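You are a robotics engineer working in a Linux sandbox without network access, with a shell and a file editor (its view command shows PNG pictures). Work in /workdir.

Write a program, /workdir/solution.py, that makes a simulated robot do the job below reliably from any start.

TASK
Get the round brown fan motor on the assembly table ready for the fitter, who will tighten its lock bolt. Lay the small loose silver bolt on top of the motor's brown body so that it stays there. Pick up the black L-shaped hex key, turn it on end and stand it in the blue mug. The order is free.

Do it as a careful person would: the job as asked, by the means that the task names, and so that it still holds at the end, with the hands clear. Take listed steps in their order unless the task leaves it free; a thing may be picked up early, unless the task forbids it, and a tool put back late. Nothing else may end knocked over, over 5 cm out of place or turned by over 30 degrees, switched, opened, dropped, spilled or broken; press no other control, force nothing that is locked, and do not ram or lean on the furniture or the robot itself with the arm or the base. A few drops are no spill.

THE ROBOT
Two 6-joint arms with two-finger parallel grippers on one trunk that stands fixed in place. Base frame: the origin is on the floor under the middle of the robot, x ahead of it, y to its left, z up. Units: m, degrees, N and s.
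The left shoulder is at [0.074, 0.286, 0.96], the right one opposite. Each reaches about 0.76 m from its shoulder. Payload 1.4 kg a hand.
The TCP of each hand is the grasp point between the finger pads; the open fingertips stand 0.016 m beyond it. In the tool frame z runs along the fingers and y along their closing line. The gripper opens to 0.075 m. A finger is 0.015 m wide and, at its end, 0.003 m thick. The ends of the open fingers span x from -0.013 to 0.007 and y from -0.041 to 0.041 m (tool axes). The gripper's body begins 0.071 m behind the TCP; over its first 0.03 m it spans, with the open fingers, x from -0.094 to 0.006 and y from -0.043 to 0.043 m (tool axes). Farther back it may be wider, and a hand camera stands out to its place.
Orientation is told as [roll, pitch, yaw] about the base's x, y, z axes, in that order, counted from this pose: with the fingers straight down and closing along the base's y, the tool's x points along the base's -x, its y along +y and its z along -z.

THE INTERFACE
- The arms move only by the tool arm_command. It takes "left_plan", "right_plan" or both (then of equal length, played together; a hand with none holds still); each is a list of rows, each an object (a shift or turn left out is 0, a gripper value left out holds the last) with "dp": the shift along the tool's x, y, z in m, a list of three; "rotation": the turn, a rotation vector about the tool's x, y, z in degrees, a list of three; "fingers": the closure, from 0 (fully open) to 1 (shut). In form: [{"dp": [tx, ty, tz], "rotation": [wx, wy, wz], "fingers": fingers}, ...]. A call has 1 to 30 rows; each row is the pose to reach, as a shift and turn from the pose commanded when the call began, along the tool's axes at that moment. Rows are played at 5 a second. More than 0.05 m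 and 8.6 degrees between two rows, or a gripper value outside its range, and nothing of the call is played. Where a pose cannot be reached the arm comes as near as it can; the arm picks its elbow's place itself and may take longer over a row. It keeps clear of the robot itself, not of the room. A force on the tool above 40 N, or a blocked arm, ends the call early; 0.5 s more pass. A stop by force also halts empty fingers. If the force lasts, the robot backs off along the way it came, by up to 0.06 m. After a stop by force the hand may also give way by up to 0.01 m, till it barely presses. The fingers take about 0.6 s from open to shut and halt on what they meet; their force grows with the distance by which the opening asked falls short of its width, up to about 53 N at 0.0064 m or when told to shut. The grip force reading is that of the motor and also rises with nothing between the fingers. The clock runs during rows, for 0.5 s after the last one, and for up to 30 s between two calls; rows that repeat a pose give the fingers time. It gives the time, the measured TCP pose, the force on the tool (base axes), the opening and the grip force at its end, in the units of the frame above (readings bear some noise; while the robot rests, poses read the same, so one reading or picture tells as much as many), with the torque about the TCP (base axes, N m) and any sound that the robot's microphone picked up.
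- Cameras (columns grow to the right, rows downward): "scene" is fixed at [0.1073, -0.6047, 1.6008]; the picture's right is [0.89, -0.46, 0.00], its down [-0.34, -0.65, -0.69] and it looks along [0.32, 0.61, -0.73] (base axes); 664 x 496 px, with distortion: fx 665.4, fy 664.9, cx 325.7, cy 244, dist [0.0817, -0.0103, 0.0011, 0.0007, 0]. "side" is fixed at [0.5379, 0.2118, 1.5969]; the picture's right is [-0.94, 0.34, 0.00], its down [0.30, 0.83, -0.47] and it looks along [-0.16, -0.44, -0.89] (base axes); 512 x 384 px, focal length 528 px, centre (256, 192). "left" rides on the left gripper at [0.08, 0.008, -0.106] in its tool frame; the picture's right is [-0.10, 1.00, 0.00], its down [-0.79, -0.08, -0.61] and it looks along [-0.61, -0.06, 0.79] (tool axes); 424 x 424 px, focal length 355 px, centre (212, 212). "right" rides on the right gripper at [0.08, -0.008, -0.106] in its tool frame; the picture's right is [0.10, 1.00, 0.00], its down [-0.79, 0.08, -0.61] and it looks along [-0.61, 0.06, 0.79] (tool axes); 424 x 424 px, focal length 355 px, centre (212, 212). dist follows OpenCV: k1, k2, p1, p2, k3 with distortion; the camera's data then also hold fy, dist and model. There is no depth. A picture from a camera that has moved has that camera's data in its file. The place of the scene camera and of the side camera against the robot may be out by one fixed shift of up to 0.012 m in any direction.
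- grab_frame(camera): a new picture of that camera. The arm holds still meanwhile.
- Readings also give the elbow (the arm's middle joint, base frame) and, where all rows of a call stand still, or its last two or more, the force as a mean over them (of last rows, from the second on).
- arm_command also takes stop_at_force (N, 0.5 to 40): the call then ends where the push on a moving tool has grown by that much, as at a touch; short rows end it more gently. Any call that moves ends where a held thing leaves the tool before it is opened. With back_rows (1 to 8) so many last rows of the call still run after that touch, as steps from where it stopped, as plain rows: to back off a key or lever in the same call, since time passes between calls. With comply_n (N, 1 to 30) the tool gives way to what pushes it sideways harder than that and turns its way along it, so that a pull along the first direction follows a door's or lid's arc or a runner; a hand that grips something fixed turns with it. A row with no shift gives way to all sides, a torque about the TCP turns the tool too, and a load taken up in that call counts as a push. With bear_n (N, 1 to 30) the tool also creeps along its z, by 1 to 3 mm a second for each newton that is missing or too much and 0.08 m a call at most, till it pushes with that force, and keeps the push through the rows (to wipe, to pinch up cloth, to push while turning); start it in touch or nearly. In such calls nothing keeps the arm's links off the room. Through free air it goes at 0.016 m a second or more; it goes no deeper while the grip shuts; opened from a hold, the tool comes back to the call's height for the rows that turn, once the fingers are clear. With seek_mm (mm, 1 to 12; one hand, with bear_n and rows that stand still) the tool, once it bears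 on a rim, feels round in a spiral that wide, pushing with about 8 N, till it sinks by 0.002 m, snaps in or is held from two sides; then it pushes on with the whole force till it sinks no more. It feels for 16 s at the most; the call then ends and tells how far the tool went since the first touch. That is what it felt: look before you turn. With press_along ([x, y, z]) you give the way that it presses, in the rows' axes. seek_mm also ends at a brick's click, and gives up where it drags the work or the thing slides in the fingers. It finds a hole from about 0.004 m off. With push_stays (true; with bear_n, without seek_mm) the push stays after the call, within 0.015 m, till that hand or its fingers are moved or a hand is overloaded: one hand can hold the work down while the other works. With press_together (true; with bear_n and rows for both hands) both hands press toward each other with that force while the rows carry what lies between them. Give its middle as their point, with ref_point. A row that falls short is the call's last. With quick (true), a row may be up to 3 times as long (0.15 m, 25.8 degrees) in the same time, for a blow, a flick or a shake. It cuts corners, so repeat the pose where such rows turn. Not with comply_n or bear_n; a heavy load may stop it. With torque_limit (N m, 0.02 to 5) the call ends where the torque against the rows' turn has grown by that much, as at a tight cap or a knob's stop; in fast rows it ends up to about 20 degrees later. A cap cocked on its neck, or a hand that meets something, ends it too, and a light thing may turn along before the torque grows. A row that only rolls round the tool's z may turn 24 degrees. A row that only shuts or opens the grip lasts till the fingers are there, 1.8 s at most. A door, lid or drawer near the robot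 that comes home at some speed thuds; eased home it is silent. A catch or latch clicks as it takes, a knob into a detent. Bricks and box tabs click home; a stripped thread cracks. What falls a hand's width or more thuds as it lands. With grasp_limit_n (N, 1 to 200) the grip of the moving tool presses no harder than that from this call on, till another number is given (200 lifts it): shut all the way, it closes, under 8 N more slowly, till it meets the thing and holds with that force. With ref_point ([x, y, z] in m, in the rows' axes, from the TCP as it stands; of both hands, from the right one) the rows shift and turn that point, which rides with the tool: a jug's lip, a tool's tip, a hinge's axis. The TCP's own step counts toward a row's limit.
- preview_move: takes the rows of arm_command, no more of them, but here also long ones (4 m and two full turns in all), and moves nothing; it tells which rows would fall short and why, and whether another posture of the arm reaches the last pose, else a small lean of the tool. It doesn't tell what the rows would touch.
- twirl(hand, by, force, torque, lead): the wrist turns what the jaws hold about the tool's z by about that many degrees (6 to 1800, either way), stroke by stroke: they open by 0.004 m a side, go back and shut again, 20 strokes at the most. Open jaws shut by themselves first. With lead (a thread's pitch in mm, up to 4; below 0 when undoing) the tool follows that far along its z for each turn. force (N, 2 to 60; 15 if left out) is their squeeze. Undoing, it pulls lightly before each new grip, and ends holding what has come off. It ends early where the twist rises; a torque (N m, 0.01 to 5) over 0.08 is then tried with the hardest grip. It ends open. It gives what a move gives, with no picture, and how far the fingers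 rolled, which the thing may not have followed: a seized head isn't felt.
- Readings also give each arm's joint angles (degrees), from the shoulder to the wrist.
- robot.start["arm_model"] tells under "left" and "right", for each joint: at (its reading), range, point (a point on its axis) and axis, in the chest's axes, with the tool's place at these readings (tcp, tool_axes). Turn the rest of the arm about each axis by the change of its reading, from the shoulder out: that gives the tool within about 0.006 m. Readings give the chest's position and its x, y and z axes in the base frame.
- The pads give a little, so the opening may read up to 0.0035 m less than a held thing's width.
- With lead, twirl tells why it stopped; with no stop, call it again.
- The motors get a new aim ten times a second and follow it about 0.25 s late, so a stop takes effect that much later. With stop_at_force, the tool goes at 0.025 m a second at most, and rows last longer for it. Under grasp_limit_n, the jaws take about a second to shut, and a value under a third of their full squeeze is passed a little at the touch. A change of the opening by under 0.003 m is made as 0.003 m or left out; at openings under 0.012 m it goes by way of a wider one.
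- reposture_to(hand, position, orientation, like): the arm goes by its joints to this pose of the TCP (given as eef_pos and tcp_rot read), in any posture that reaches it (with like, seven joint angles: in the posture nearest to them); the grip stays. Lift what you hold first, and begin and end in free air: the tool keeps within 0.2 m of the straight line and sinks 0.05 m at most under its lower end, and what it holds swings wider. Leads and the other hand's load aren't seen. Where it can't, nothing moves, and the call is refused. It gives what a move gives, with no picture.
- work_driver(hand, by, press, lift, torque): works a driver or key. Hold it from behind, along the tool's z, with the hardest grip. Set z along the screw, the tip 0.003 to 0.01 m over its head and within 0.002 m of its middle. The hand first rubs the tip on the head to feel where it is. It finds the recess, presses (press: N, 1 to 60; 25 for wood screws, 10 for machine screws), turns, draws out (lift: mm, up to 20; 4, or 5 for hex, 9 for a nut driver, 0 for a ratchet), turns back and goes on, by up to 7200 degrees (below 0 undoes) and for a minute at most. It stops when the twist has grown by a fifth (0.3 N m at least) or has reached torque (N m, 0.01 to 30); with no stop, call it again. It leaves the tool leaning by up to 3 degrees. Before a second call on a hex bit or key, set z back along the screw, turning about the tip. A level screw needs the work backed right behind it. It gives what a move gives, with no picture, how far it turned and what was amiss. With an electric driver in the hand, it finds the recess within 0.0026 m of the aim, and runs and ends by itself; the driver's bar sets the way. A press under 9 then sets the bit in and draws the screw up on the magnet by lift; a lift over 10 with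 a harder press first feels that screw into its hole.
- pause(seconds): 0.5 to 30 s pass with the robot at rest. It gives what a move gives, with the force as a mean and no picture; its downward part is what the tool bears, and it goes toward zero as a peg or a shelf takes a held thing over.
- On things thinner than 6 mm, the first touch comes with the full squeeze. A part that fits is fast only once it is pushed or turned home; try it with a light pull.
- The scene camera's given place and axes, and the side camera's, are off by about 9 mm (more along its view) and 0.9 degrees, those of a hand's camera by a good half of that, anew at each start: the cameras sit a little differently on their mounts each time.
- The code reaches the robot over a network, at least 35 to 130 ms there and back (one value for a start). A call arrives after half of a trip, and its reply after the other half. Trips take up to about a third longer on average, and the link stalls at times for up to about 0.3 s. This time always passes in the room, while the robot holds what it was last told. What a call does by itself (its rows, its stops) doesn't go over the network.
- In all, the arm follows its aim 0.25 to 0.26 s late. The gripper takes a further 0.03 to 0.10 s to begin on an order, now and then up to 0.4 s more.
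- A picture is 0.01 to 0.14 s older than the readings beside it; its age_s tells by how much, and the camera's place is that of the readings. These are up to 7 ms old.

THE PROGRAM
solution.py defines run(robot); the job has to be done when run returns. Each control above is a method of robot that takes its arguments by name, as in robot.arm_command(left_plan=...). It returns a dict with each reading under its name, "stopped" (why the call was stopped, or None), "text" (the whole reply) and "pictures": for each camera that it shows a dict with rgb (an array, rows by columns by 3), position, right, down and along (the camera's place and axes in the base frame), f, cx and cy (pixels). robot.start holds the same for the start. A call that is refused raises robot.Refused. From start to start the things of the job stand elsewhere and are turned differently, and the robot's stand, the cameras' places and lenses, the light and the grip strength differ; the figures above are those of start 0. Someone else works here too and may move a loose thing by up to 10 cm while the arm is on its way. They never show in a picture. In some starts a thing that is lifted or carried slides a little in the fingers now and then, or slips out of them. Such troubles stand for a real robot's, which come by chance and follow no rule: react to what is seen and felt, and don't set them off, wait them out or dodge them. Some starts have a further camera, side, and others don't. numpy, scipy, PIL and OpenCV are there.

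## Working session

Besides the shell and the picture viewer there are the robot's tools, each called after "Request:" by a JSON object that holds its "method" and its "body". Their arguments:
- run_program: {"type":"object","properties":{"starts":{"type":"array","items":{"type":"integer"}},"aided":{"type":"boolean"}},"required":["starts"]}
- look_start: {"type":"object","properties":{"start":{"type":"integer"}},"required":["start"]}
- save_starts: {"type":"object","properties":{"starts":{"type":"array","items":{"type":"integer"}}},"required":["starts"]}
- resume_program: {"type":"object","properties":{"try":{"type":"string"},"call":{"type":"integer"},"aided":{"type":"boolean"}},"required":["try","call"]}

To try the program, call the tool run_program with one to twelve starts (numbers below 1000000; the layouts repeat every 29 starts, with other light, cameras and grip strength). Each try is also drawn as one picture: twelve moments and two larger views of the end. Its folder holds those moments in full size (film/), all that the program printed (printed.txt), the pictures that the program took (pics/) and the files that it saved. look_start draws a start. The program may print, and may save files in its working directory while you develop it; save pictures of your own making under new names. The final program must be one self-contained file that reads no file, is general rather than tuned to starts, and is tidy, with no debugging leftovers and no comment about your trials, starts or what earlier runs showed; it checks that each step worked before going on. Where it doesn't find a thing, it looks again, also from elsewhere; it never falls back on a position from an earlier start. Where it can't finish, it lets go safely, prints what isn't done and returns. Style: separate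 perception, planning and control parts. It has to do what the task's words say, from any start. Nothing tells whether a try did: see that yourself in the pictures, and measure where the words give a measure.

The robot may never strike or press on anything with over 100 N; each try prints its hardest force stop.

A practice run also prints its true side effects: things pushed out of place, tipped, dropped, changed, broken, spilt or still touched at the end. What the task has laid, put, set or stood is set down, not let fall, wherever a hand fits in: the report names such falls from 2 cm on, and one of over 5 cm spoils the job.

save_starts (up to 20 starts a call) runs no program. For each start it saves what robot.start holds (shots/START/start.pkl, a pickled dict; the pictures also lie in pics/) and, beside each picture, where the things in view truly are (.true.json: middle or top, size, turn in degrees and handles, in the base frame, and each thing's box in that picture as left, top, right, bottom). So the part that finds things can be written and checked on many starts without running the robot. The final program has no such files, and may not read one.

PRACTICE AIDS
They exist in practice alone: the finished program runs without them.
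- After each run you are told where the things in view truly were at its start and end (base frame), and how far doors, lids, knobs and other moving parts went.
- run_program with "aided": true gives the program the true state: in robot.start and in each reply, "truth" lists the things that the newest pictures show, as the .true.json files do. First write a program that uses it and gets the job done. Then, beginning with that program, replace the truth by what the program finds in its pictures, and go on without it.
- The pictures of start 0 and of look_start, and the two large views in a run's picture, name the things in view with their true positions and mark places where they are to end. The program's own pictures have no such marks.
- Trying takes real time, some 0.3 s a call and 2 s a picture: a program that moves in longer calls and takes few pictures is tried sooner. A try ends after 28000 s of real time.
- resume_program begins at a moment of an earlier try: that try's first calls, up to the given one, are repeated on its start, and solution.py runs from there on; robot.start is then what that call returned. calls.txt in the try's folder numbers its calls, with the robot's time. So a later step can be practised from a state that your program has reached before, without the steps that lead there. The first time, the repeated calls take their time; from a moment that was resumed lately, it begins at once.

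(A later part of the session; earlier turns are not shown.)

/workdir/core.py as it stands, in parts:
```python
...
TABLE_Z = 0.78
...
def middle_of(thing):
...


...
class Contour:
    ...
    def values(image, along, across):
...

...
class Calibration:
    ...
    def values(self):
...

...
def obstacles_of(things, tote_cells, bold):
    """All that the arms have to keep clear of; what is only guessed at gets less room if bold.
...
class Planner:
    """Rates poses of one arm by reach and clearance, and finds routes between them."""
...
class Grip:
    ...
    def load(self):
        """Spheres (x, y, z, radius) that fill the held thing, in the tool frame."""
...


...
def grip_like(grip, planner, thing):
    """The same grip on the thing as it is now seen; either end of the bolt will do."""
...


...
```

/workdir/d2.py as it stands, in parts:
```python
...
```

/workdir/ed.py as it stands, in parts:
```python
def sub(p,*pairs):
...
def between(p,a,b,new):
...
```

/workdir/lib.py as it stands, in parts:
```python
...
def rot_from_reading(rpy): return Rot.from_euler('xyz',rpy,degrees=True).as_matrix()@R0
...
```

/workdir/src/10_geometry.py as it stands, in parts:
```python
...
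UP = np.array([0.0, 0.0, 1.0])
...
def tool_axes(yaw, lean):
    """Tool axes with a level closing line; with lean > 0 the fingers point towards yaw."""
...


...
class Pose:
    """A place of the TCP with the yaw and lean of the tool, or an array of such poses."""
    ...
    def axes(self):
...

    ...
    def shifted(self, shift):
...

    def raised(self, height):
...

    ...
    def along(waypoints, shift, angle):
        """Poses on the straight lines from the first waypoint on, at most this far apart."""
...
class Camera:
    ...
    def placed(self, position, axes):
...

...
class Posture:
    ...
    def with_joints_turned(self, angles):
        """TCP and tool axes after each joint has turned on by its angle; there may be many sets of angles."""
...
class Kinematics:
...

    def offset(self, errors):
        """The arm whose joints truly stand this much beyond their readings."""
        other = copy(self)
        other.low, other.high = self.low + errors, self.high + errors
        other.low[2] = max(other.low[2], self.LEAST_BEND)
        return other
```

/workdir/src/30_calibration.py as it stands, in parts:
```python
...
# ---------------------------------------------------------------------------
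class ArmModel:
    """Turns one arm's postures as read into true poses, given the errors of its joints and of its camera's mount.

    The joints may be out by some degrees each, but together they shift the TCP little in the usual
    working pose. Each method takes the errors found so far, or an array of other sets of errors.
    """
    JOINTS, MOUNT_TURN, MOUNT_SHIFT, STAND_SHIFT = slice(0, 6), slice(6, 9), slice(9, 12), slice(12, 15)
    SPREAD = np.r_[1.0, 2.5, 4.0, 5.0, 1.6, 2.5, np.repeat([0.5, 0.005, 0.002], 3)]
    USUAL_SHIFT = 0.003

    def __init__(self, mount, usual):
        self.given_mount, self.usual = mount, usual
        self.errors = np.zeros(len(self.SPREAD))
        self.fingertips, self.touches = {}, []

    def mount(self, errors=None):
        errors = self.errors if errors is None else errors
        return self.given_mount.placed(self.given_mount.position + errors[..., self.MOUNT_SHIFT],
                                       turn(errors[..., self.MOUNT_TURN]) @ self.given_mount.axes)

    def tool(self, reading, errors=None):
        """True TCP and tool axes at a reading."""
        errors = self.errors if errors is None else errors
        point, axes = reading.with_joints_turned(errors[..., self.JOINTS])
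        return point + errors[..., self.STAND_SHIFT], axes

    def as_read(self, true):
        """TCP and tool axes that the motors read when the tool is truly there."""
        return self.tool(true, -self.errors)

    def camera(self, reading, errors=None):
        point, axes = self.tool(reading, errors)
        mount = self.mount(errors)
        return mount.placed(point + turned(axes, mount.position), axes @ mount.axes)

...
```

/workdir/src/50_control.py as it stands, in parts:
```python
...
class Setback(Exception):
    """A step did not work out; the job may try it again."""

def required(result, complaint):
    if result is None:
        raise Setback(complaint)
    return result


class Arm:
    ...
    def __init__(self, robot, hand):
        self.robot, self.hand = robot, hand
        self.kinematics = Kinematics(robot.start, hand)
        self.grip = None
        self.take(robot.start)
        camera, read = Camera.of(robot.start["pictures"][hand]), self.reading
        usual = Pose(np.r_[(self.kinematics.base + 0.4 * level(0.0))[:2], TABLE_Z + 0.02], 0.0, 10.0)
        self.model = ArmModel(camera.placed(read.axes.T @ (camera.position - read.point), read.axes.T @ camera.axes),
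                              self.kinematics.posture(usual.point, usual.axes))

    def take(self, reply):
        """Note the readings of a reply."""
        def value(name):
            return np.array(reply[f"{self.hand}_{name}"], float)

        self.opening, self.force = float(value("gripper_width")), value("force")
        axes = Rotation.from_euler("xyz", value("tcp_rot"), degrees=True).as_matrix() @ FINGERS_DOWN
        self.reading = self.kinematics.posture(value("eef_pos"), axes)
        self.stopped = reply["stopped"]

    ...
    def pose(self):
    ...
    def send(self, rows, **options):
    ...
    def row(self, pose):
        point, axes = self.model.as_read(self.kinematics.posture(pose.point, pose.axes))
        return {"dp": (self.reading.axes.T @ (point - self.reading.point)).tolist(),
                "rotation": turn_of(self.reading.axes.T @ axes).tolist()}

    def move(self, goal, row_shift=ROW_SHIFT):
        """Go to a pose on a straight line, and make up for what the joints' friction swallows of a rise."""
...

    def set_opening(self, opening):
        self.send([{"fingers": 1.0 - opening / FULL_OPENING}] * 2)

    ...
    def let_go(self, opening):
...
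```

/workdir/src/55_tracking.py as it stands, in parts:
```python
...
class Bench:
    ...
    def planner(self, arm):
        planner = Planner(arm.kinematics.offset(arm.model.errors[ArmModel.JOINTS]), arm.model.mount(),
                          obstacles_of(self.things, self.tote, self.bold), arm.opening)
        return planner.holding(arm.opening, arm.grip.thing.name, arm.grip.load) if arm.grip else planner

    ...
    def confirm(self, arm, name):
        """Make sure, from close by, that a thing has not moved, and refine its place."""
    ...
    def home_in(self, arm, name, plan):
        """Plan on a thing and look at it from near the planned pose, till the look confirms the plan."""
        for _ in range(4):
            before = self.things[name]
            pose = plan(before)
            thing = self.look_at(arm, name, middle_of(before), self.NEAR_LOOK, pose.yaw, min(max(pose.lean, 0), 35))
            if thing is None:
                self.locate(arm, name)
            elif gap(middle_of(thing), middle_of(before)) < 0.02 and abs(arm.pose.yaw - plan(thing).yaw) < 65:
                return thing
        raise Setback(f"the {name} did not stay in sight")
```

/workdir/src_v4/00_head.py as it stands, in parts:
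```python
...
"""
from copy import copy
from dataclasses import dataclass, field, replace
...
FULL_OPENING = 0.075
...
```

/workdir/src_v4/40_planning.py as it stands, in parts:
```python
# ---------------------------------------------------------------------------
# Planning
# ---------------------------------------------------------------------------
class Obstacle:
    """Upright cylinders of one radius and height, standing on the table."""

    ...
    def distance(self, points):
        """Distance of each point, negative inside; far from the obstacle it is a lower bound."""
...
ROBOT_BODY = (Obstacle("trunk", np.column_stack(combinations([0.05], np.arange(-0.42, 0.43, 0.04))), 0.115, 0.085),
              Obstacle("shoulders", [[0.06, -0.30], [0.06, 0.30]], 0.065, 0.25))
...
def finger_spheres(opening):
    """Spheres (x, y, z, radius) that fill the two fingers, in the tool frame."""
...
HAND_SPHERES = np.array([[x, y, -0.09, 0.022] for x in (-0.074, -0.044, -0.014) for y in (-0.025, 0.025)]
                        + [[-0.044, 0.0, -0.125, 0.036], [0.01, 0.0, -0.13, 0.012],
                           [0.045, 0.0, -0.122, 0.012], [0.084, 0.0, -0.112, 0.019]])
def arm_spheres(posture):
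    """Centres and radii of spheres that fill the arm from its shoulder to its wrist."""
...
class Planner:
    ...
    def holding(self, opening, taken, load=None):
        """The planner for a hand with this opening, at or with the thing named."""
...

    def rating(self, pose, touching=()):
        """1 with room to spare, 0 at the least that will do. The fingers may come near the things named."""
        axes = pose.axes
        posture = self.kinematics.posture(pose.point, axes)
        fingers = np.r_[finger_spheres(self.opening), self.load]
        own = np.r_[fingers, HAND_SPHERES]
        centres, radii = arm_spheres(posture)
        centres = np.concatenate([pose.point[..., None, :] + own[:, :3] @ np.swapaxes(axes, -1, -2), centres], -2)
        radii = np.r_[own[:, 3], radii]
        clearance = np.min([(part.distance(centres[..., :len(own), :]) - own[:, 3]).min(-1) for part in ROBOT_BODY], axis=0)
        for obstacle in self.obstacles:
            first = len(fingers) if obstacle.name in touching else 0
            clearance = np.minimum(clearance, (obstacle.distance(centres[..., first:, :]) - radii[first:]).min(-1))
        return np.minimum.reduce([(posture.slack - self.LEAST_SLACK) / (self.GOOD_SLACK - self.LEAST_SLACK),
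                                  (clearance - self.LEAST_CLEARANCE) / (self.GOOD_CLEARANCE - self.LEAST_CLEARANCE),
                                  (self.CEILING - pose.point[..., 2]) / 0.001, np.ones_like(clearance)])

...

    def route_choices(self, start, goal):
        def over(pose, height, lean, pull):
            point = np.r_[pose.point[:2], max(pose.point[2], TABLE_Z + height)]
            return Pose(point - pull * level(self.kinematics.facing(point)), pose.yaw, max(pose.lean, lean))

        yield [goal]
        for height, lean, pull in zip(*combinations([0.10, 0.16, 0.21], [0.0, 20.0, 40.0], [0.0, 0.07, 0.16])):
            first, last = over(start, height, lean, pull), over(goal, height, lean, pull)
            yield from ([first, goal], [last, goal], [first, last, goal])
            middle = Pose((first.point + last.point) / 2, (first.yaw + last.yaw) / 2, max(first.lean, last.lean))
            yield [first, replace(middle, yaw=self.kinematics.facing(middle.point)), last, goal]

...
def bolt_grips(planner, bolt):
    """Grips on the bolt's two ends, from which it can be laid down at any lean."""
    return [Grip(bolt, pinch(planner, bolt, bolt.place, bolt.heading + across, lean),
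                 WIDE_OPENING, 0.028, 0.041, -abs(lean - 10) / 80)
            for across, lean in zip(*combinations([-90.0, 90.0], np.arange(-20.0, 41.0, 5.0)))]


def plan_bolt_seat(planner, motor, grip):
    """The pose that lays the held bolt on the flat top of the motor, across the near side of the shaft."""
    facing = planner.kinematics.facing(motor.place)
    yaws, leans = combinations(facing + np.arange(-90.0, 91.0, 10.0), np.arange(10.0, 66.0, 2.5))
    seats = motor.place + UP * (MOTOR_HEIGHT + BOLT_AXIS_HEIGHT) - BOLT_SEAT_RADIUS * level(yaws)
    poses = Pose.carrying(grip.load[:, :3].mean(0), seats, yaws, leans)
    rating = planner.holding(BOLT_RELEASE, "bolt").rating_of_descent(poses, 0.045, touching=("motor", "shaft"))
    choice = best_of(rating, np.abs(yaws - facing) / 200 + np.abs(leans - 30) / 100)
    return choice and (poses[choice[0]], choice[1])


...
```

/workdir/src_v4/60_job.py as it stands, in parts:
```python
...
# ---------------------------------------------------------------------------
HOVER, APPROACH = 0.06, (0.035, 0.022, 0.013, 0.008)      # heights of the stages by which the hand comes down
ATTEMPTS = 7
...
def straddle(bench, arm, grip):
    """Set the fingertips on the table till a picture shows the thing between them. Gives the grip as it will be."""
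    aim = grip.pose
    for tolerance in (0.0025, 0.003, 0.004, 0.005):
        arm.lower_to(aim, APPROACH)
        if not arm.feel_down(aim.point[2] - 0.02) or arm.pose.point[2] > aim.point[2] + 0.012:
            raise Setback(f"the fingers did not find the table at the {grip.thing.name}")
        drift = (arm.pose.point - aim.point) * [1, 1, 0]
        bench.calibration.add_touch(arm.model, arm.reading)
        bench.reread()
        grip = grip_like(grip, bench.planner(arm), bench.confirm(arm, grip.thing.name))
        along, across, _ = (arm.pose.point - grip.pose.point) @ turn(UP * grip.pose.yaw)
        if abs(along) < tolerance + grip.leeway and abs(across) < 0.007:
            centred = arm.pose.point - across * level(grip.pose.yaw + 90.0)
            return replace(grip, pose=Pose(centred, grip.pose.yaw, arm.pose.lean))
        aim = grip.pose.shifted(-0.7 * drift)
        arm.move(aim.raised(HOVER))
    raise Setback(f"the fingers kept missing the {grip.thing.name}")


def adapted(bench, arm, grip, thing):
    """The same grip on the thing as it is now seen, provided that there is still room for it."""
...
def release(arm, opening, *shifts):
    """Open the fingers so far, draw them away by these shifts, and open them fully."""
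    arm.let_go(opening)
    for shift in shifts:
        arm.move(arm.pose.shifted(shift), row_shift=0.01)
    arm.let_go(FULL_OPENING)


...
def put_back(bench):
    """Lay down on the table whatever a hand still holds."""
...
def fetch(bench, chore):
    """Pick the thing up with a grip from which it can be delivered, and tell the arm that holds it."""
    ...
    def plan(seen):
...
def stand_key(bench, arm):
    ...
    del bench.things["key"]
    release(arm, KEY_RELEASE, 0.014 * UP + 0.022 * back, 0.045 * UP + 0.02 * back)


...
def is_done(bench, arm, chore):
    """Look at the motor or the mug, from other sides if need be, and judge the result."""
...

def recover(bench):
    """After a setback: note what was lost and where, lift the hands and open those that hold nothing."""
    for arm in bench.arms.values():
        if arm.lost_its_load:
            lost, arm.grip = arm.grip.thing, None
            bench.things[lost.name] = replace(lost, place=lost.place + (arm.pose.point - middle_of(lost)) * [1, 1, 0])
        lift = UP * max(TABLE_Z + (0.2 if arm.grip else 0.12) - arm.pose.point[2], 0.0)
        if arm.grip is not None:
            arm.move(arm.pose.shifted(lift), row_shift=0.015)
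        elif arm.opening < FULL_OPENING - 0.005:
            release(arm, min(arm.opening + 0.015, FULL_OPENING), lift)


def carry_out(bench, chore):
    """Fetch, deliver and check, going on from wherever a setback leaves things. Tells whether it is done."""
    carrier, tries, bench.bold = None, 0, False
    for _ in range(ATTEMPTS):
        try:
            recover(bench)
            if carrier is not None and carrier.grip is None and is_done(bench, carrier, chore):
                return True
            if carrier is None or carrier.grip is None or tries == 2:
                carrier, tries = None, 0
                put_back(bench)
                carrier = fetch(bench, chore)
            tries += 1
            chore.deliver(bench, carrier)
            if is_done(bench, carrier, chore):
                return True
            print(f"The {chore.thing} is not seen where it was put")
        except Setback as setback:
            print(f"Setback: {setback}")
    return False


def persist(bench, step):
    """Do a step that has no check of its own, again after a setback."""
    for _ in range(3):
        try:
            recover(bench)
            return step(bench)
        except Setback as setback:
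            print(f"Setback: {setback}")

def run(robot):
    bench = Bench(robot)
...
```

```bash
cd /workdir && cat > e.py <<'EOF'
from ed import *
between('10_geometry.py','    def offset(self, errors):',None,'''    def offset(self, angles, shift):
        """The arm whose joints truly stand this much beyond their readings, and whose base is shifted so."""
        other = copy(self)
        other.base, other.low, other.high = self.base + shift, self.low + angles, self.high + angles
        other.low[2] = max(other.low[2], self.LEAST_BEND)
        return other
''')
between('30_calibration.py','class ArmModel:','    def mount(self','''class ArmModel:
    """Turns one arm's postures as read into true poses, given the errors of its joints, base and camera mount.

    The joints may be out by some degrees each, but all errors together shift the TCP little in the
    usual working pose. Methods take the errors found so far, or an array of other sets of errors.
    """
    JOINTS, MOUNT_TURN, MOUNT_SHIFT, BASE_SHIFT = slice(0, 6), slice(6, 9), slice(9, 12), slice(12, 15)
    SPREAD = np.r_[0.8, 1.5, 2.5, 4.0, 1.6, 2.4, np.repeat([0.5, 0.005, 0.02], 3)]
    USUAL_SHIFT = 0.003

    def __init__(self, kinematics, mount):
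        self.given_kinematics, self.given_mount = kinematics, mount
        self.usual = kinematics.posture(np.r_[kinematics.base[:2] + [0.4, 0.0], TABLE_Z + 0.02], tool_axes(0.0, 10.0))
        self.errors = np.zeros(len(self.SPREAD))
        self.fingertips, self.touches = {}, []

    def kinematics(self):
        return self.given_kinematics.offset(self.errors[self.JOINTS], self.errors[self.BASE_SHIFT])

''')
between('30_calibration.py','    def as_read(self','    def camera(self','''    def as_read(self, pose):
        """TCP and tool axes that the motors read when the tool is truly at a pose."""
        posture = self.given_kinematics.posture(pose.point - self.errors[self.BASE_SHIFT], pose.axes)
        return posture.with_joints_turned(-self.errors[self.JOINTS])

''')
sub('30_calibration.py',('errors[..., self.STAND_SHIFT]','errors[..., self.BASE_SHIFT]'))
between('50_control.py','        usual = Pose(','    def take(self','''        self.model = ArmModel(self.kinematics,
                              camera.placed(read.axes.T @ (camera.position - read.point), read.axes.T @ camera.axes))

''')
sub('50_control.py',('self.model.as_read(self.kinematics.posture(pose.point, pose.axes))','self.model.as_read(pose)'))
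sub('55_tracking.py',('''        planner = Planner(arm.kinematics.offset(arm.model.errors[ArmModel.JOINTS]), arm.model.mount(),
                          obstacles_of(self.things, self.tote, self.bold), arm.opening)
''','''        obstacles = obstacles_of(self.things, self.tote, self.bold)
        planner = Planner(arm.model.kinematics(), arm.model.mount(), obstacles, arm.opening)
'''))
EOF
python3 e.py; python3 build.py dev; export OMP_NUM_THREADS=1; time python3 cov2.py
```

```text
 0 bolt r  0.60  -5>30 | key r  0.29   4>70 (0s)
 1 bolt r  0.99  10>30 | key l  0.66  -8>67 (0s)
 2 bolt r  1.00  10>30 | key l  0.31   0>66 (0s)
 3 bolt r  0.79  -5>30 | key l  0.14  -4>68 SHIFT l w0.74 l20 d0.04 t32 then 1.00 (1s)
 4 bolt r  1.00  10>30 | key r  1.00  -8>70 (0s)
 5 bolt r  1.00  10>30 | key r  0.39   0>75 (0s)
 6 bolt r  0.79  25>30 | key l  1.00  -8>70 (0s)
 7 bolt r  1.00  10>30 | key l  0.51  -4>68 (0s)
 8 bolt r  1.00  10>30 | key l  0.65   0>69 (0s)
 9 bolt r  1.00  10>30 | key l  0.98  -8>70 (0s)
10 bolt r  1.00  10>30 | key r  0.51  -4>68 (0s)
11 bolt r  1.00  10>30 | key r  1.00  -8>70 (0s)
12 bolt r  1.00  10>30 | key r  1.00  -8>70 (0s)
13 bolt r  0.81  25>30 | key  SHIFT l w0.84 l20 d0.01 t34 then 0.29 (4s)
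14 bolt r  1.00  10>30 | key  SHIFT l w0.90 l10 d0.03 t-65 then 0.94 (1s)
15 bolt r  1.00  10>30 | key r  0.81 -24>54 (0s)
16 bolt r  0.79  15>42 | key l -0.31   8>74 SHIFT l w0.97 l10 d0.01 t17 then 0.85 (2s)
17 bolt r  0.94  10>35 | key l  0.05   8>74 SHIFT l w0.97 l10 d0.01 t-65 then 0.92 (2s)
18 bolt l  1.00  10>30 | key l  0.06   4>70 SHIFT l w0.91 l10 d0.22 t81 then 1.00 (2s)
19 bolt r  0.88  10>40 | key l  1.00  -8>70 (0s)
20 bolt r  1.00  10>30 | key l  0.38  -8>70 (1s)
21 bolt r  1.00  10>30 | key  SHIFT l w0.13 l10 d0.30 t3 then 0.90 (1s)
22 bolt r  0.84  20>30 | key l  0.10  -4>74 ideal 0.49 (1s)
23 bolt r  1.00  10>30 | key l  0.85 -12>66 (0s)
24 bolt l  1.00  10>30 | key l  0.53   0>72 (0s)
25 bolt r  0.94  10>35 | key  SHIFT r w0.60 l40 d0.05 t2 then 0.89 (2s)
26 bolt r  0.94  10>35 | key l  0.57  -4>71 (0s)
27 bolt r  1.00  10>30 | key l  0.81  -4>71 (0s)
28 bolt r  1.00  10>30 | key r  0.70 -12>66 (0s)
real	0m22.979s
user	0m22.764s
sys	0m0.159s
```

```bash
cd /workdir && cat > e.py <<'EOF'
from ed import *
between('40_planning.py','    def rating(self, pose, touching=()):','    def route_choices','''    def ratings(self, pose, touching=()):
        """For reach, clearance and height: 1 with room to spare, 0 at the least that will do.

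        The fingers may come near the things named.
        """
        axes = pose.axes
        posture = self.kinematics.posture(pose.point, axes)
        fingers = np.r_[finger_spheres(self.opening), self.load]
        own = np.r_[fingers, HAND_SPHERES]
        centres, radii = arm_spheres(posture)
        centres = np.concatenate([pose.point[..., None, :] + own[:, :3] @ np.swapaxes(axes, -1, -2), centres], -2)
        radii = np.r_[own[:, 3], radii]
        clearance = np.min([(part.distance(centres[..., :len(own), :]) - own[:, 3]).min(-1) for part in ROBOT_BODY], axis=0)
        for obstacle in self.obstacles:
            first = len(fingers) if obstacle.name in touching else 0
            clearance = np.minimum(clearance, (obstacle.distance(centres[..., first:, :]) - radii[first:]).min(-1))
        return np.minimum(np.stack([(posture.slack - self.LEAST_SLACK) / (self.GOOD_SLACK - self.LEAST_SLACK),
                                    (clearance - self.LEAST_CLEARANCE) / (self.GOOD_CLEARANCE - self.LEAST_CLEARANCE),
                                    (self.CEILING - pose.point[..., 2]) / 0.005], -1), 1.0)

    def rating(self, pose, touching=()):
        return self.ratings(pose, touching).min(-1)

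    def rating_of_descent(self, pose, height, touching=()):
        return np.minimum.reduce([self.rating(pose.raised(share * height), touching) for share in (0.0, 0.5, 1.0)])

    def rating_of_grip(self, grip, pose=None):
        """Rating of taking a thing from the table, or of laying it down at another pose."""
        return self.holding(grip.opening, grip.thing.name).rating_of_descent(pose or grip.pose, HOVER, touching=("table",))

    def headroom(self, pose, height):
        """How far the hand can rise straight up towards this height above the table."""
        rises = np.linspace(0.0, max(TABLE_Z + height - pose.point[2], 0.0), 20)
        slack = self.kinematics.posture(pose.point + rises[:, None] * UP, np.tile(pose.axes, (len(rises), 1, 1))).slack
        return rises[np.minimum.accumulate(slack) >= min(slack[0], 0.0)].max()

    def route(self, start, goal):
        """Waypoints of the shortest of the safest ways to a pose, or None.

        A way may begin in a tight place, but it may not get any tighter, nor tight again.
        """
        first, last = self.ratings(start), self.ratings(goal)
        ends = np.minimum(np.minimum(first, last), 0.9)
        best, best_value = None, -np.inf
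        for waypoints in self.route_choices(start, goal):
            ratings = np.r_[[first], self.ratings(Pose.along([start, *waypoints], 0.012, 4.0))]
            gained = np.minimum(np.maximum.accumulate(ratings), np.minimum(last, 0.0))
            dip = (ends - ratings).max()
            value = -max(dip, 0.0) - len(ratings) / 300
            if (ratings > gained - 0.1).all() and value > best_value:
                best, best_value = waypoints, value
                if len(waypoints) == 1 and dip < 0.05:
                    break
        return best

''')
sub('40_planning.py',('''# ---------------------------------------------------------------------------
class Obstacle:''','''# ---------------------------------------------------------------------------
HOVER = 0.06      # height from which the hand comes down on a thing


class Obstacle:'''),
('np.arange(-20.0, 41.0, 5.0)))]','np.arange(-20.0, 26.0, 5.0)))]'),
('rating_of_descent(poses, 0.045, touching=("motor", "shaft"))','rating_of_descent(poses, HOVER, touching=("motor", "shaft"))'))
sub('60_job.py',('HOVER, APPROACH = 0.06, (0.035, 0.022, 0.013, 0.008) ','APPROACH = (0.035, 0.022, 0.013, 0.008) '))
EOF
python3 e.py; python3 build.py dev; export OMP_NUM_THREADS=1; time python3 cov2.py | cut -c1-130
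```

```text
 0 bolt r  0.60  -5>30 | key r  0.29   4>70 (0s)
 1 bolt r  0.99  10>30 | key l  0.66  -8>67 (0s)
 2 bolt r  1.00  10>30 | key l  0.31   0>66 (0s)
 3 bolt r  0.79  -5>30 | key l  0.14  -4>68 SHIFT l w0.74 l20 d0.04 t32 then 1.00 (1s)
 4 bolt r  1.00  10>30 | key r  1.00  -8>70 (0s)
 5 bolt r  1.00  10>30 | key r  0.39   0>75 (0s)
 6 bolt r  0.79  25>30 | key l  1.00  -8>70 (0s)
 7 bolt r  1.00  10>30 | key l  0.51  -4>68 (0s)
 8 bolt r  1.00  10>30 | key l  0.64   0>69 (0s)
 9 bolt r  1.00  10>30 | key l  0.98  -8>70 (0s)
10 bolt r  1.00  10>30 | key r  0.40  -4>68 (0s)
11 bolt r  1.00  10>30 | key r  1.00  -8>70 (0s)
12 bolt r  1.00  10>30 | key r  1.00  -8>70 (0s)
13 bolt r  0.81  25>30 | key  SHIFT l w0.84 l20 d0.01 t34 then 0.29 (3s)
14 bolt r  1.00  10>30 | key  SHIFT l w0.90 l10 d0.03 t-65 then 0.94 (1s)
15 bolt r  1.00  10>30 | key r  0.81 -24>54 (0s)
16 bolt r  0.69  20>45 | key l -0.31   8>74 SHIFT l w0.97 l10 d0.01 t17 then 0.85 (2s)
17 bolt r  0.94  10>35 | key l  0.05   8>74 SHIFT l w0.97 l10 d0.01 t-65 then 0.92 (2s)
18 bolt r  1.00  10>30 | key l  0.06   4>70 SHIFT l w0.91 l10 d0.22 t81 then 1.00 (1s)
19 bolt r  0.85  10>42 | key l  0.81  -4>71 (0s)
20 bolt r  1.00  10>30 | key l  0.38  -8>70 (1s)
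21 bolt r  1.00  10>30 | key  SHIFT l w0.13 l10 d0.30 t3 then 0.79 (1s)
22 bolt r  0.84  20>30 | key l  0.10  -4>74 ideal 0.49 (1s)
23 bolt r  1.00  10>30 | key l  0.85 -12>66 (0s)
24 bolt r  1.00  10>30 | key l  0.53   0>72 (0s)
25 bolt r  0.94  10>35 | key  SHIFT r w0.60 l40 d0.05 t2 then 0.89 (2s)
26 bolt r  0.93  10>35 | key l  0.48  -8>67 (0s)
27 bolt r  1.00  10>30 | key l  0.81  -4>71 (0s)
28 bolt r  1.00  10>30 | key r  0.70 -12>66 (0s)
real	0m21.963s
user	0m21.829s
sys	0m0.132s
```

```bash
cd /workdir && cat > rel.py <<'EOF'
"joint readings round the release at the mug"
import pickle,sys,glob,numpy as np,lib
np.set_printoptions(precision=1,suppress=True,linewidth=200)
for run in sys.argv[1:]:
  for d in glob.glob(f'runs/{run}'):
    log=pickle.load(open(d+'/log.pkl','rb')); print(d)
    for i,(n,k,o) in enumerate(log):
        for h in('left','right'):
            r=k.get(h+'_plan')
            if r and abs(r[0].get('fingers',0)-(1-.014/.075))<1e-6:
                prev=None
                for j in range(i,i+int(__import__('os').environ.get('N',4))):
                    _,kk,oo=log[j]; p=np.array(oo[h+'_eef_pos']); R=lib.rot_from_reading(oo[h+'_tcp_rot']); q=np.array(oo[h+'_joint angles'])[[1,3,4]]
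                    if prev: print('  ',j,'cmd',prev[1]@np.array(kk[h+'_plan'][-1].get('dp',[0,0,0]))*1e3,'got',(p-prev[0])*1e3,'dq',q-prev[2],'F',oo[h+'_force'])
                    prev=p,R,q
EOF
python3 rel.py '020_start23[4-7]' 020_start184
```

```text
runs/020_start235
   82 cmd [-17.5   9.8  21. ] got [-18.7   9.9  12.8] dq [-6.1  4.3  2.7] F [4.0, -2.7, -3.9]
   83 cmd [-15.6   8.8  51.1] got [-14.2   9.   50.6] dq [-12.8   0.7  12. ] F [2.9, -1.8, -2.1]
   84 cmd [0. 0. 0.] got [-1.5  0.4 -1.7] dq [0.  0.  0.5] F [2.0, -1.6, -2.7]
runs/020_start234
   138 cmd [-19.6   5.8  21.4] got [-21.2   5.9   6.6] dq [-5.   4.6  2.1] F [3.0, -0.5, -2.5]
   139 cmd [ 1.6 -0.1 14.8] got [ 0.  -0.3 12.3] dq [-1.8  0.5 -0.1] F [0.3, -1.1, -1.2]
   140 cmd [-17.7   5.3  51.6] got [-17.    5.   53.5] dq [-11.9   1.8   9.7] F [4.1, -1.6, -2.9]
runs/020_start236
   50 cmd [-16.  -13.3  21.3] got [-18.1 -15.3  -5.5] dq [-4.2  7.2 -0.5] F [5.0, 4.2, -3.1]
   51 cmd [ 2.1  2.  26.8] got [ 0.8  1.  23.8] dq [-2.5  0.4  0.4] F [3.0, 1.4, -3.0]
   52 cmd [-14.6 -12.2  51.6] got [-12.6 -10.9  56. ] dq [-9.3  3.1  5.5] F [6.7, 4.6, -3.2]
runs/020_start237
   55 cmd [-16.6 -12.   17.7] got [-18.8 -13.4  -9.5] dq [-6.  12.3 -3.9] F [9.8, 6.9, -4.0]
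   56 cmd [-14.7 -10.6  48.1] got [-15.  -10.5  47.9] dq [-10.3   9.2   0.8] F [6.1, 3.2, -2.0]
   57 cmd [0. 0. 0.] got [-0.9 -1.5 -3. ] dq [0.  0.  0.7] F [3.9, 1.7, -1.5]
runs/020_start184
   52 cmd [-16.7 -11.3  21.9] got [-18.7 -13.1  -6.1] dq [-4.9  9.1 -1.8] F [5.2, 2.5, -2.1]
   53 cmd [ 2.   1.8 28. ] got [ 0.4  0.6 22.3] dq [-2.4  0.6  0. ] F [2.7, 1.8, -1.8]
   54 cmd [-15.3 -10.4  52.1] got [-12.9  -8.9  58.6] dq [-9.1  3.8  4.5] F [5.6, 4.5, -0.9]
```

```bash
cd /workdir && cat > e.py <<'EOF'
from ed import *
sub('50_control.py',('''    def set_opening(self, opening):''','''    def take_up_slack(self):
        """Pull upward in small steps till the hand begins to rise, so that it does not sink in the next move."""
        height = self.reading.point[2]
        for _ in range(6):
            if self.reading.point[2] < height + 0.002:
                self.send([{"dp": (0.008 * UP @ self.reading.axes).tolist()}])

    def set_opening(self, opening):'''))
sub('55_tracking.py',('''        for _ in range(4):
            before = self.things[name]''','''        for again in (False, True, True, True):
            before = self.things[name]'''),
('''< 0.02 and abs(arm.pose.yaw - plan(thing).yaw) < 65:''','''< 0.02 and (again or abs(arm.pose.yaw - plan(thing).yaw) < 65):'''))
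sub('60_job.py',('grip = grip_like(grip, bench.planner(arm), bench.confirm(arm, grip.thing.name))','grip = adapted(bench, arm, grip, bench.confirm(arm, grip.thing.name))'),
('''    arm.let_go(opening)
    for shift''','''    arm.let_go(opening)
    arm.take_up_slack()
    for shift'''),
('0.014 * UP + 0.022 * back, 0.045 * UP + 0.02 * back','0.004 * UP + 0.022 * back, 0.045 * UP + 0.02 * back'))
between('60_job.py','def recover(bench):','def carry_out','''def recover(bench):
    """After a setback: note what was lost and where, lift the hands and open those that hold nothing."""
    for arm in bench.arms.values():
        if arm.lost_its_load:
            lost, arm.grip = arm.grip.thing, None
            bench.things[lost.name] = replace(lost, place=lost.place + (arm.pose.point - middle_of(lost)) * [1, 1, 0])
        lift = UP * bench.planner(arm).headroom(arm.pose, 0.2 if arm.grip else 0.12)
        with noting_setbacks():
            if arm.grip is not None:
                arm.move(arm.pose.shifted(lift), row_shift=0.015)
            elif arm.opening < FULL_OPENING - 0.005:
                release(arm, min(arm.opening + 0.015, FULL_OPENING), lift)


''')
between('60_job.py','def carry_out','def run(robot)','''def carry_out(bench, chore):
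    """Fetch, deliver and check, going on from wherever a setback leaves things. Tells whether it is done."""
    carrier, tries, bench.bold = None, 0, False
    for _ in range(ATTEMPTS):
        recover(bench)
        with noting_setbacks():
            if carrier is not None and carrier.grip is None and is_done(bench, carrier, chore):
                return True
            if carrier is None or carrier.grip is None or tries == 2:
                carrier, tries = None, 0
                put_back(bench)
                carrier = fetch(bench, chore)
            tries += 1
            chore.deliver(bench, carrier)
            if is_done(bench, carrier, chore):
                return True
            raise Setback(f"the {chore.thing} is not seen where it was put")
    return False


def persist(bench, step):
    """Do a step that has no check of its own, again after a setback."""
    for _ in range(3):
        recover(bench)
        with noting_setbacks():
            return step(bench)


''')
sub('50_control.py',('''def required(result, complaint):''','''@contextmanager
def noting_setbacks():
    try:
        yield
    except Setback as setback:
        print(f"Setback: {setback}")


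def required(result, complaint):'''))
sub('00_head.py',('from copy import copy','from contextlib import contextmanager\nfrom copy import copy'))
EOF
python3 e.py; python3 build.py dev; python3 -c "import solution"
```

```text
(no output)
```

Request:
{"method": "run_program", "body": {"starts": [238,267,266,271,277,262,285,274,282,237], "aided": true}}

```text
start 238: the program ran to its end; ended at 139 s after 103 calls; force stops 0; side effects: none; picture: runs/021_start238/film.png
truly, at the start (base frame, m): mounting bolt middle [0.563, -0.161, 0.784], turned -14.0 degrees; fan motor middle [0.517, -0.022, 0.837], turned 37.0 degrees; hex key middle [0.375, 0.218, 0.782], turned 114.0 degrees; mug top [0.563, 0.23, 0.784], turned -159.0 degrees; enamel mug middle [0.549, 0.225, 0.82], turned -159.0 degrees; parts tote middle [0.537, -0.611, 0.85], turned -91.0 degrees
truly, at the end (base frame, m): mounting bolt middle [0.495, -0.037, 0.839], turned -55.0 degrees; fan motor middle [0.517, -0.022, 0.837], turned 37.0 degrees; hex key middle [0.59, 0.229, 0.831], turned 174.0 degrees; mug top [0.564, 0.231, 0.784], turned -159.0 degrees; parts tote middle [0.537, -0.611, 0.85], turned -91.0 degrees; bale of parts middle [0.566, 0.617, 0.871], turned -93.0 degrees

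start 267: the program ran to its end; ended at 137 s after 102 calls; force stops 0; side effects: none; picture: runs/021_start267/film.png
truly, at the start (base frame, m): mounting bolt middle [0.562, -0.161, 0.784], turned -14.0 degrees; fan motor middle [0.517, -0.022, 0.837], turned 37.0 degrees; hex key middle [0.375, 0.218, 0.782], turned 114.0 degrees; mug top [0.563, 0.23, 0.784], turned -160.0 degrees; enamel mug middle [0.549, 0.225, 0.82], turned -160.0 degrees; parts tote middle [0.537, -0.611, 0.85], turned -91.0 degrees
truly, at the end (base frame, m): mounting bolt middle [0.495, -0.038, 0.839], turned -57.0 degrees; fan motor middle [0.517, -0.022, 0.837], turned 37.0 degrees; hex key middle [0.589, 0.229, 0.831], turned 176.0 degrees; mug top [0.563, 0.23, 0.784], turned -159.0 degrees; parts tote middle [0.537, -0.611, 0.85], turned -91.0 degrees; bale of parts middle [0.566, 0.617, 0.871], turned -93.0 degrees

start 266: the program ran to its end; ended at 1108 s after 801 calls; force stops 0; side effects: hexkey on the floor; picture: runs/021_start266/film.png
truly, at the start (base frame, m): mounting bolt middle [0.423, -0.317, 0.784], turned 128.0 degrees; fan motor middle [0.571, -0.126, 0.837], turned -74.0 degrees; hex key middle [0.421, -0.016, 0.782], turned -90.0 degrees; mug top [0.645, 0.13, 0.784], turned -95.0 degrees; parts tote middle [0.537, -0.731, 0.85], turned -91.0 degrees; enamel mug middle [0.644, 0.115, 0.82], turned -95.0 degrees
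truly, at the end (base frame, m): mounting bolt middle [0.55, -0.133, 0.839], turned 108.0 degrees; fan motor middle [0.571, -0.126, 0.837], turned -74.0 degrees; hex key middle [-0.021, -0.434, 0.002], turned -176.0 degrees; mug top [0.645, 0.13, 0.784], turned -95.0 degrees; bale of parts middle [0.566, 0.617, 0.871], turned -93.0 degrees; parts tote middle [0.557, -0.739, 0.85], turned -96.0 degrees
Setback: the left arm was stopped: stopped in row 4 (left hand): the held thing left the tool; the commanded pose is now the measured one
Setback: the left arm was stopped: stopped in row 2 (left hand): the held thing left the tool; the commanded pose is now the measured one
Setback: the key was not found
Setback: no way to take the key to the mug
Setback: the key was not found
Setback: no way to take the key to the mug
Setback: the key was not found
Setback: the key was not found
Setback: the key was not found
Setback: the key was not found
Setback: the key was not found
Setback: the key was not found
Setback: the key was not found
Setback: no way to take the key to the mug
Not done: stand the hex key in the mug

start 271: the program ran to its end; ended at 129 s after 99 calls; force stops 0; side effects: none; picture: runs/021_start271/film.png
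truly, at the start (base frame, m): mounting bolt middle [0.419, -0.394, 0.784], turned 80.0 degrees; fan motor middle [0.624, -0.244, 0.837], turned 41.0 degrees; hex key middle [0.39, -0.003, 0.782], turned -6.0 degrees; mug top [0.644, 0.082, 0.784], turned 1.0 degrees; bale of parts middle [0.566, 0.567, 0.871], turned -93.0 degrees
truly, at the end (base frame, m): mounting bolt middle [0.6, -0.246, 0.839], turned 97.0 degrees; fan motor middle [0.624, -0.244, 0.837], turned 41.0 degrees; hex key middle [0.667, 0.1, 0.82], turned 47.0 degrees; mug top [0.644, 0.082, 0.784], turned 0.0 degrees; bale of parts middle [0.566, 0.567, 0.871], turned -93.0 degrees

start 277: the program ran to its end; ended at 187 s after 142 calls; force stops 0; side effects: none; picture: runs/021_start277/film.png
truly, at the start (base frame, m): mounting bolt middle [0.585, -0.236, 0.784], turned 97.0 degrees; fan motor middle [0.667, -0.037, 0.837], turned -94.0 degrees; hex key middle [0.488, 0.117, 0.782], turned 23.0 degrees; mug top [0.667, 0.176, 0.784], turned -54.0 degrees; enamel mug middle [0.676, 0.164, 0.82], turned -54.0 degrees
truly, at the end (base frame, m): mounting bolt middle [0.652, -0.044, 0.839], turned 115.0 degrees; fan motor middle [0.667, -0.037, 0.837], turned -94.0 degrees; hex key middle [0.68, 0.185, 0.832], turned -81.0 degrees; mug top [0.667, 0.176, 0.784], turned -54.0 degrees; bale of parts middle [0.566, 0.567, 0.871], turned -93.0 degrees
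Setback: the key is no longer where it was

start 262: the program ran to its end; ended at 165 s after 127 calls; force stops 0; side effects: none; picture: runs/021_start262/film.png
truly, at the start (base frame, m): mounting bolt middle [0.343, -0.21, 0.784], turned -118.0 degrees; fan motor middle [0.515, -0.2, 0.837], turned 46.0 degrees; hex key middle [0.379, 0.044, 0.782], turned -85.0 degrees; enamel mug middle [0.554, -0.006, 0.82], turned 159.0 degrees
truly, at the end (base frame, m): mounting bolt middle [0.493, -0.207, 0.839], turned -76.0 degrees; fan motor middle [0.515, -0.2, 0.837], turned 46.0 degrees; hex key middle [0.601, -0.028, 0.827], turned -9.0 degrees; bale of parts middle [0.466, 0.567, 0.871], turned -93.0 degrees; parts tote middle [0.437, -0.82, 0.85], turned -91.0 degrees
Setback: the left hand closed to 0.0000 m

start 285: the program ran to its end; ended at 218 s after 166 calls; force stops 0; side effects: none; picture: runs/021_start285/film.png
truly, at the start (base frame, m): fan motor middle [0.54, -0.015, 0.837], turned 165.0 degrees; hex key middle [0.323, 0.241, 0.782], turned 159.0 degrees; mug top [0.535, 0.191, 0.784], turned -109.0 degrees; enamel mug middle [0.53, 0.177, 0.82], turned -109.0 degrees; parts tote middle [0.517, -0.7, 0.85], turned -91.0 degrees; bale of parts middle [0.466, 0.567, 0.871], turned -93.0 degrees
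truly, at the end (base frame, m): mounting bolt middle [0.521, -0.028, 0.839], turned 119.0 degrees; fan motor middle [0.54, -0.015, 0.837], turned 165.0 degrees; hex key middle [0.554, 0.211, 0.83], turned -110.0 degrees; mug top [0.535, 0.191, 0.784], turned -109.0 degrees; bale of parts middle [0.466, 0.567, 0.871], turned -93.0 degrees; parts tote middle [0.517, -0.7, 0.85], turned -91.0 degrees
Setback: the key is no longer where it was

start 274: the program ran to its end; ended at 234 s after 161 calls; force stops 0; side effects: none; picture: runs/021_start274/film.png
truly, at the start (base frame, m): mounting bolt middle [0.517, -0.125, 0.784], turned -50.0 degrees; fan motor middle [0.56, 0.02, 0.837], turned -85.0 degrees; hex key middle [0.403, 0.174, 0.782], turned -154.0 degrees; enamel mug middle [0.558, 0.2, 0.82], turned 6.0 degrees; bale of parts middle [0.466, 0.567, 0.871], turned -93.0 degrees; parts tote middle [0.554, -0.7, 0.85], turned -91.0 degrees
truly, at the end (base frame, m): mounting bolt middle [0.541, 0.005, 0.839], turned -56.0 degrees; fan motor middle [0.56, 0.02, 0.837], turned -85.0 degrees; hex key middle [0.574, 0.204, 0.823], turned 65.0 degrees; mug top [0.543, 0.199, 0.784], turned 5.0 degrees; bale of parts middle [0.466, 0.567, 0.871], turned -93.0 degrees; parts tote middle [0.554, -0.7, 0.85], turned -91.0 degrees
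Setback: the left arm was stopped: stopped in row 4 (left hand): the held thing left the tool; the commanded pose is now the measured one

start 282: the program ran to its end; ended at 194 s after 152 calls; force stops 0; side effects: none; picture: runs/021_start282/film.png
truly, at the start (base frame, m): mounting bolt middle [0.387, -0.223, 0.784], turned -8.0 degrees; fan motor middle [0.353, -0.057, 0.837], turned 92.0 degrees; hex key middle [0.321, 0.295, 0.782], turned 117.0 degrees; enamel mug middle [0.461, 0.197, 0.82], turned 27.0 degrees; parts tote middle [0.379, -0.65, 0.85], turned -91.0 degrees
truly, at the end (base frame, m): mounting bolt middle [0.336, -0.074, 0.839], turned -48.0 degrees; fan motor middle [0.353, -0.057, 0.837], turned 92.0 degrees; hex key middle [0.472, 0.185, 0.831], turned 174.0 degrees; mug top [0.448, 0.19, 0.784], turned 27.0 degrees; parts tote middle [0.379, -0.65, 0.85], turned -91.0 degrees; bale of parts middle [0.466, 0.617, 0.871], turned -93.0 degrees

start 237: the program ran to its end; ended at 188 s after 144 calls; force stops 0; side effects: none; picture: runs/021_start237/film.png
truly, at the start (base frame, m): mounting bolt middle [0.423, -0.317, 0.784], turned 128.0 degrees; fan motor middle [0.571, -0.126, 0.837], turned -74.0 degrees; hex key middle [0.421, -0.016, 0.782], turned -90.0 degrees; mug top [0.645, 0.13, 0.784], turned -95.0 degrees; parts tote middle [0.537, -0.731, 0.85], turned -91.0 degrees; enamel mug middle [0.644, 0.115, 0.82], turned -95.0 degrees
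truly, at the end (base frame, m): mounting bolt middle [0.551, -0.134, 0.839], turned 108.0 degrees; fan motor middle [0.571, -0.126, 0.837], turned -74.0 degrees; hex key middle [0.671, 0.123, 0.831], turned 170.0 degrees; mug top [0.645, 0.13, 0.784], turned -95.0 degrees; bale of parts middle [0.566, 0.617, 0.871], turned -93.0 degrees; parts tote middle [0.537, -0.731, 0.85], turned -91.0 degrees
```

```bash
cd /workdir; grep -v "^ " runs/021_start266/trace.txt | cut -c1-170 | sed 's/  */ /g' | head -50; python3 d2.py 021
```

```text
13 post [0.656 0.316 0.78 ] h0 s1.46
13 survey 
15 glance right mug [0.645 0.128 0.78 ] h0 s0.93 err[-1. -3. -0.] (0.554 0.055 0.916 y35 l44) mis36 n3 t2
17 glance right key [ 0.402 -0.06 0.783] h90 s1.00 err[-4. 0. 1.] (0.364 -0.049 0.908 y41 l10) mis38 n3 t2
17 post [0.656 0.316 0.78 ] h0 s1.45
20 glance left key [ 0.402 -0.062 0.783] h89 s1.00 err[-4. -1. 1.] (0.365 0.021 0.914 y-42 l11) mis38 n3 t2
22 glance left key [ 0.403 -0.062 0.783] h89 s1.00 err[-3. -1. 1.] (0.394 -0.001 0.853 y-91 l10) mis39 n3 t2
25 lower (0.403 -0.023 0.797 y-91 l10) miss [ 1.8 -2.4 38.1]
26 confirm key [ 0.404 -0.062 0.783] h89 s1.00 err[-2. -1. 1.] shift [ 0.7 -0. 0. ]
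30 lower (0.404 -0.023 0.797 y-91 l10) miss [0.1 0.3 8.4]
32 feel True miss [ 0.7 -0.4 1.2] F [ 2.9 -1.4 5.2] w 0.0259
33 confirm key [ 0.406 -0.06 0.783] h90 s1.00 err[-0. 0. 1.] shift [2. 0.7 0. ]
33 along 1.8 key
34 closed left key 0.0046 rev 1 worth 0.97 (0.406 -0.024 0.797 y-90 l10)
35 SETBACK the left arm was stopped: stopped in row 4 (left hand): the held thing left the tool; the commanded pose is now the measured one
42 glance right mug [0.645 0.13 0.779] h0 s0.94 err[ 0. -1. -1.] (0.547 0.053 0.917 y35 l45) mis41 n3 t2
44 glance right key [ 0.398 -0.054 0.783] h91 s1.00 err[-3. -1. 1.] (0.364 -0.052 0.908 y40 l9) mis42 n4 t2
44 post [0.652 0.316 0.78 ] h0 s1.50
47 glance left key [ 0.396 -0.054 0.783] h90 s1.00 err[-4. -1. 1.] (0.359 0.026 0.914 y-42 l11) mis43 n4 t2
49 glance left key [ 0.398 -0.053 0.783] h90 s1.00 err[-2. -0. 1.] (0.386 0.007 0.852 y-90 l10) mis45 n4 t2
52 lower (0.398 -0.015 0.797 y-90 l10) miss [ 1.5 -2. 38.3]
53 confirm key [ 0.398 -0.053 0.783] h90 s1.00 err[-2. -0. 1.] shift [-0.3 -0. 0. ]
57 lower (0.398 -0.015 0.797 y-90 l10) miss [-0.5 0.6 7.4]
59 feel True miss [-0.4 0.5 1. ] F [ 1.5 -1.1 4.8] w 0.0262
60 confirm key [ 0.399 -0.053 0.783] h90 s1.00 err[-1. -0. 1.] shift [1. 0. 0.]
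60 along -0.2 key
61 closed left key 0.0046 rev 0 worth 0.97 (0.399 -0.014 0.797 y-90 l10)
63 SETBACK the left arm was stopped: stopped in row 2 (left hand): the held thing left the tool; the commanded pose is now the measured one
70 glance right mug [0.646 0.129 0.779] h0 s0.96 err[ 0. -2. -1.] (0.549 0.054 0.917 y35 l45) mis46 n4 t2
72 glance right key None (0.360 -0.046 0.908 y41 l10) mis46 n4 t2
77 glance right key None (0.536 0.016 0.891 y33 l36) mis46 n4 t2
79 glance right key None (0.334 -0.034 0.907 y45 l10) mis46 n4 t2
81 glance right key None (0.320 -0.179 0.919 y24 l10) mis46 n4 t2
83 glance right key None (0.446 -0.038 0.917 y33 l15) mis46 n4 t2
85 glance right key None (0.452 -0.171 0.906 y18 l9) mis46 n4 t2
87 glance right key None (0.331 0.106 0.920 y56 l16) mis46 n4 t2
89 glance right key None (0.547 -0.039 0.889 y28 l30) mis46 n4 t2
91 glance right key None (0.432 0.091 0.882 y46 l30) mis46 n4 t2
93 glance right key None (0.532 -0.184 0.944 y14 l22) mis46 n4 t2
95 glance right key None (0.320 -0.314 0.912 y-4 l9) mis46 n4 t2
97 glance right key None (0.443 -0.320 0.918 y-3 l10) mis46 n4 t2
100 glance right key None (0.536 0.087 0.867 y39 l46) mis46 n4 t2
103 glance right key None (0.555 -0.313 0.909 y-2 l20) mis46 n4 t2
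105 glance right key None (0.323 0.224 0.885 y63 l35) mis46 n4 t2
107 glance right key [0.624 0.289 0.783] h-0 s0.76 err[691. 711. 781.] (0.423 0.223 0.856 y55 l50) mis46 n5 t2
107 post [0.652 0.316 0.78 ] h0 s1.50
113 glance left mug [0.644 0.128 0.78 ] h0 s0.98 err[-2. -3. 0.] (0.557 0.149 0.937 y-17 l30) mis46 n5 t2
115 glance left key None (0.530 0.282 0.940 y-2 l25) mis46 n5 t2
121 glance left key None (0.540 0.104 0.898 y-21 l25) mis46 n5 t2
123 glance left key None (0.541 0.273 0.923 y21 l19) mis46 n5 t2
021_start238 mug@51-52 [1 1] 0°
```

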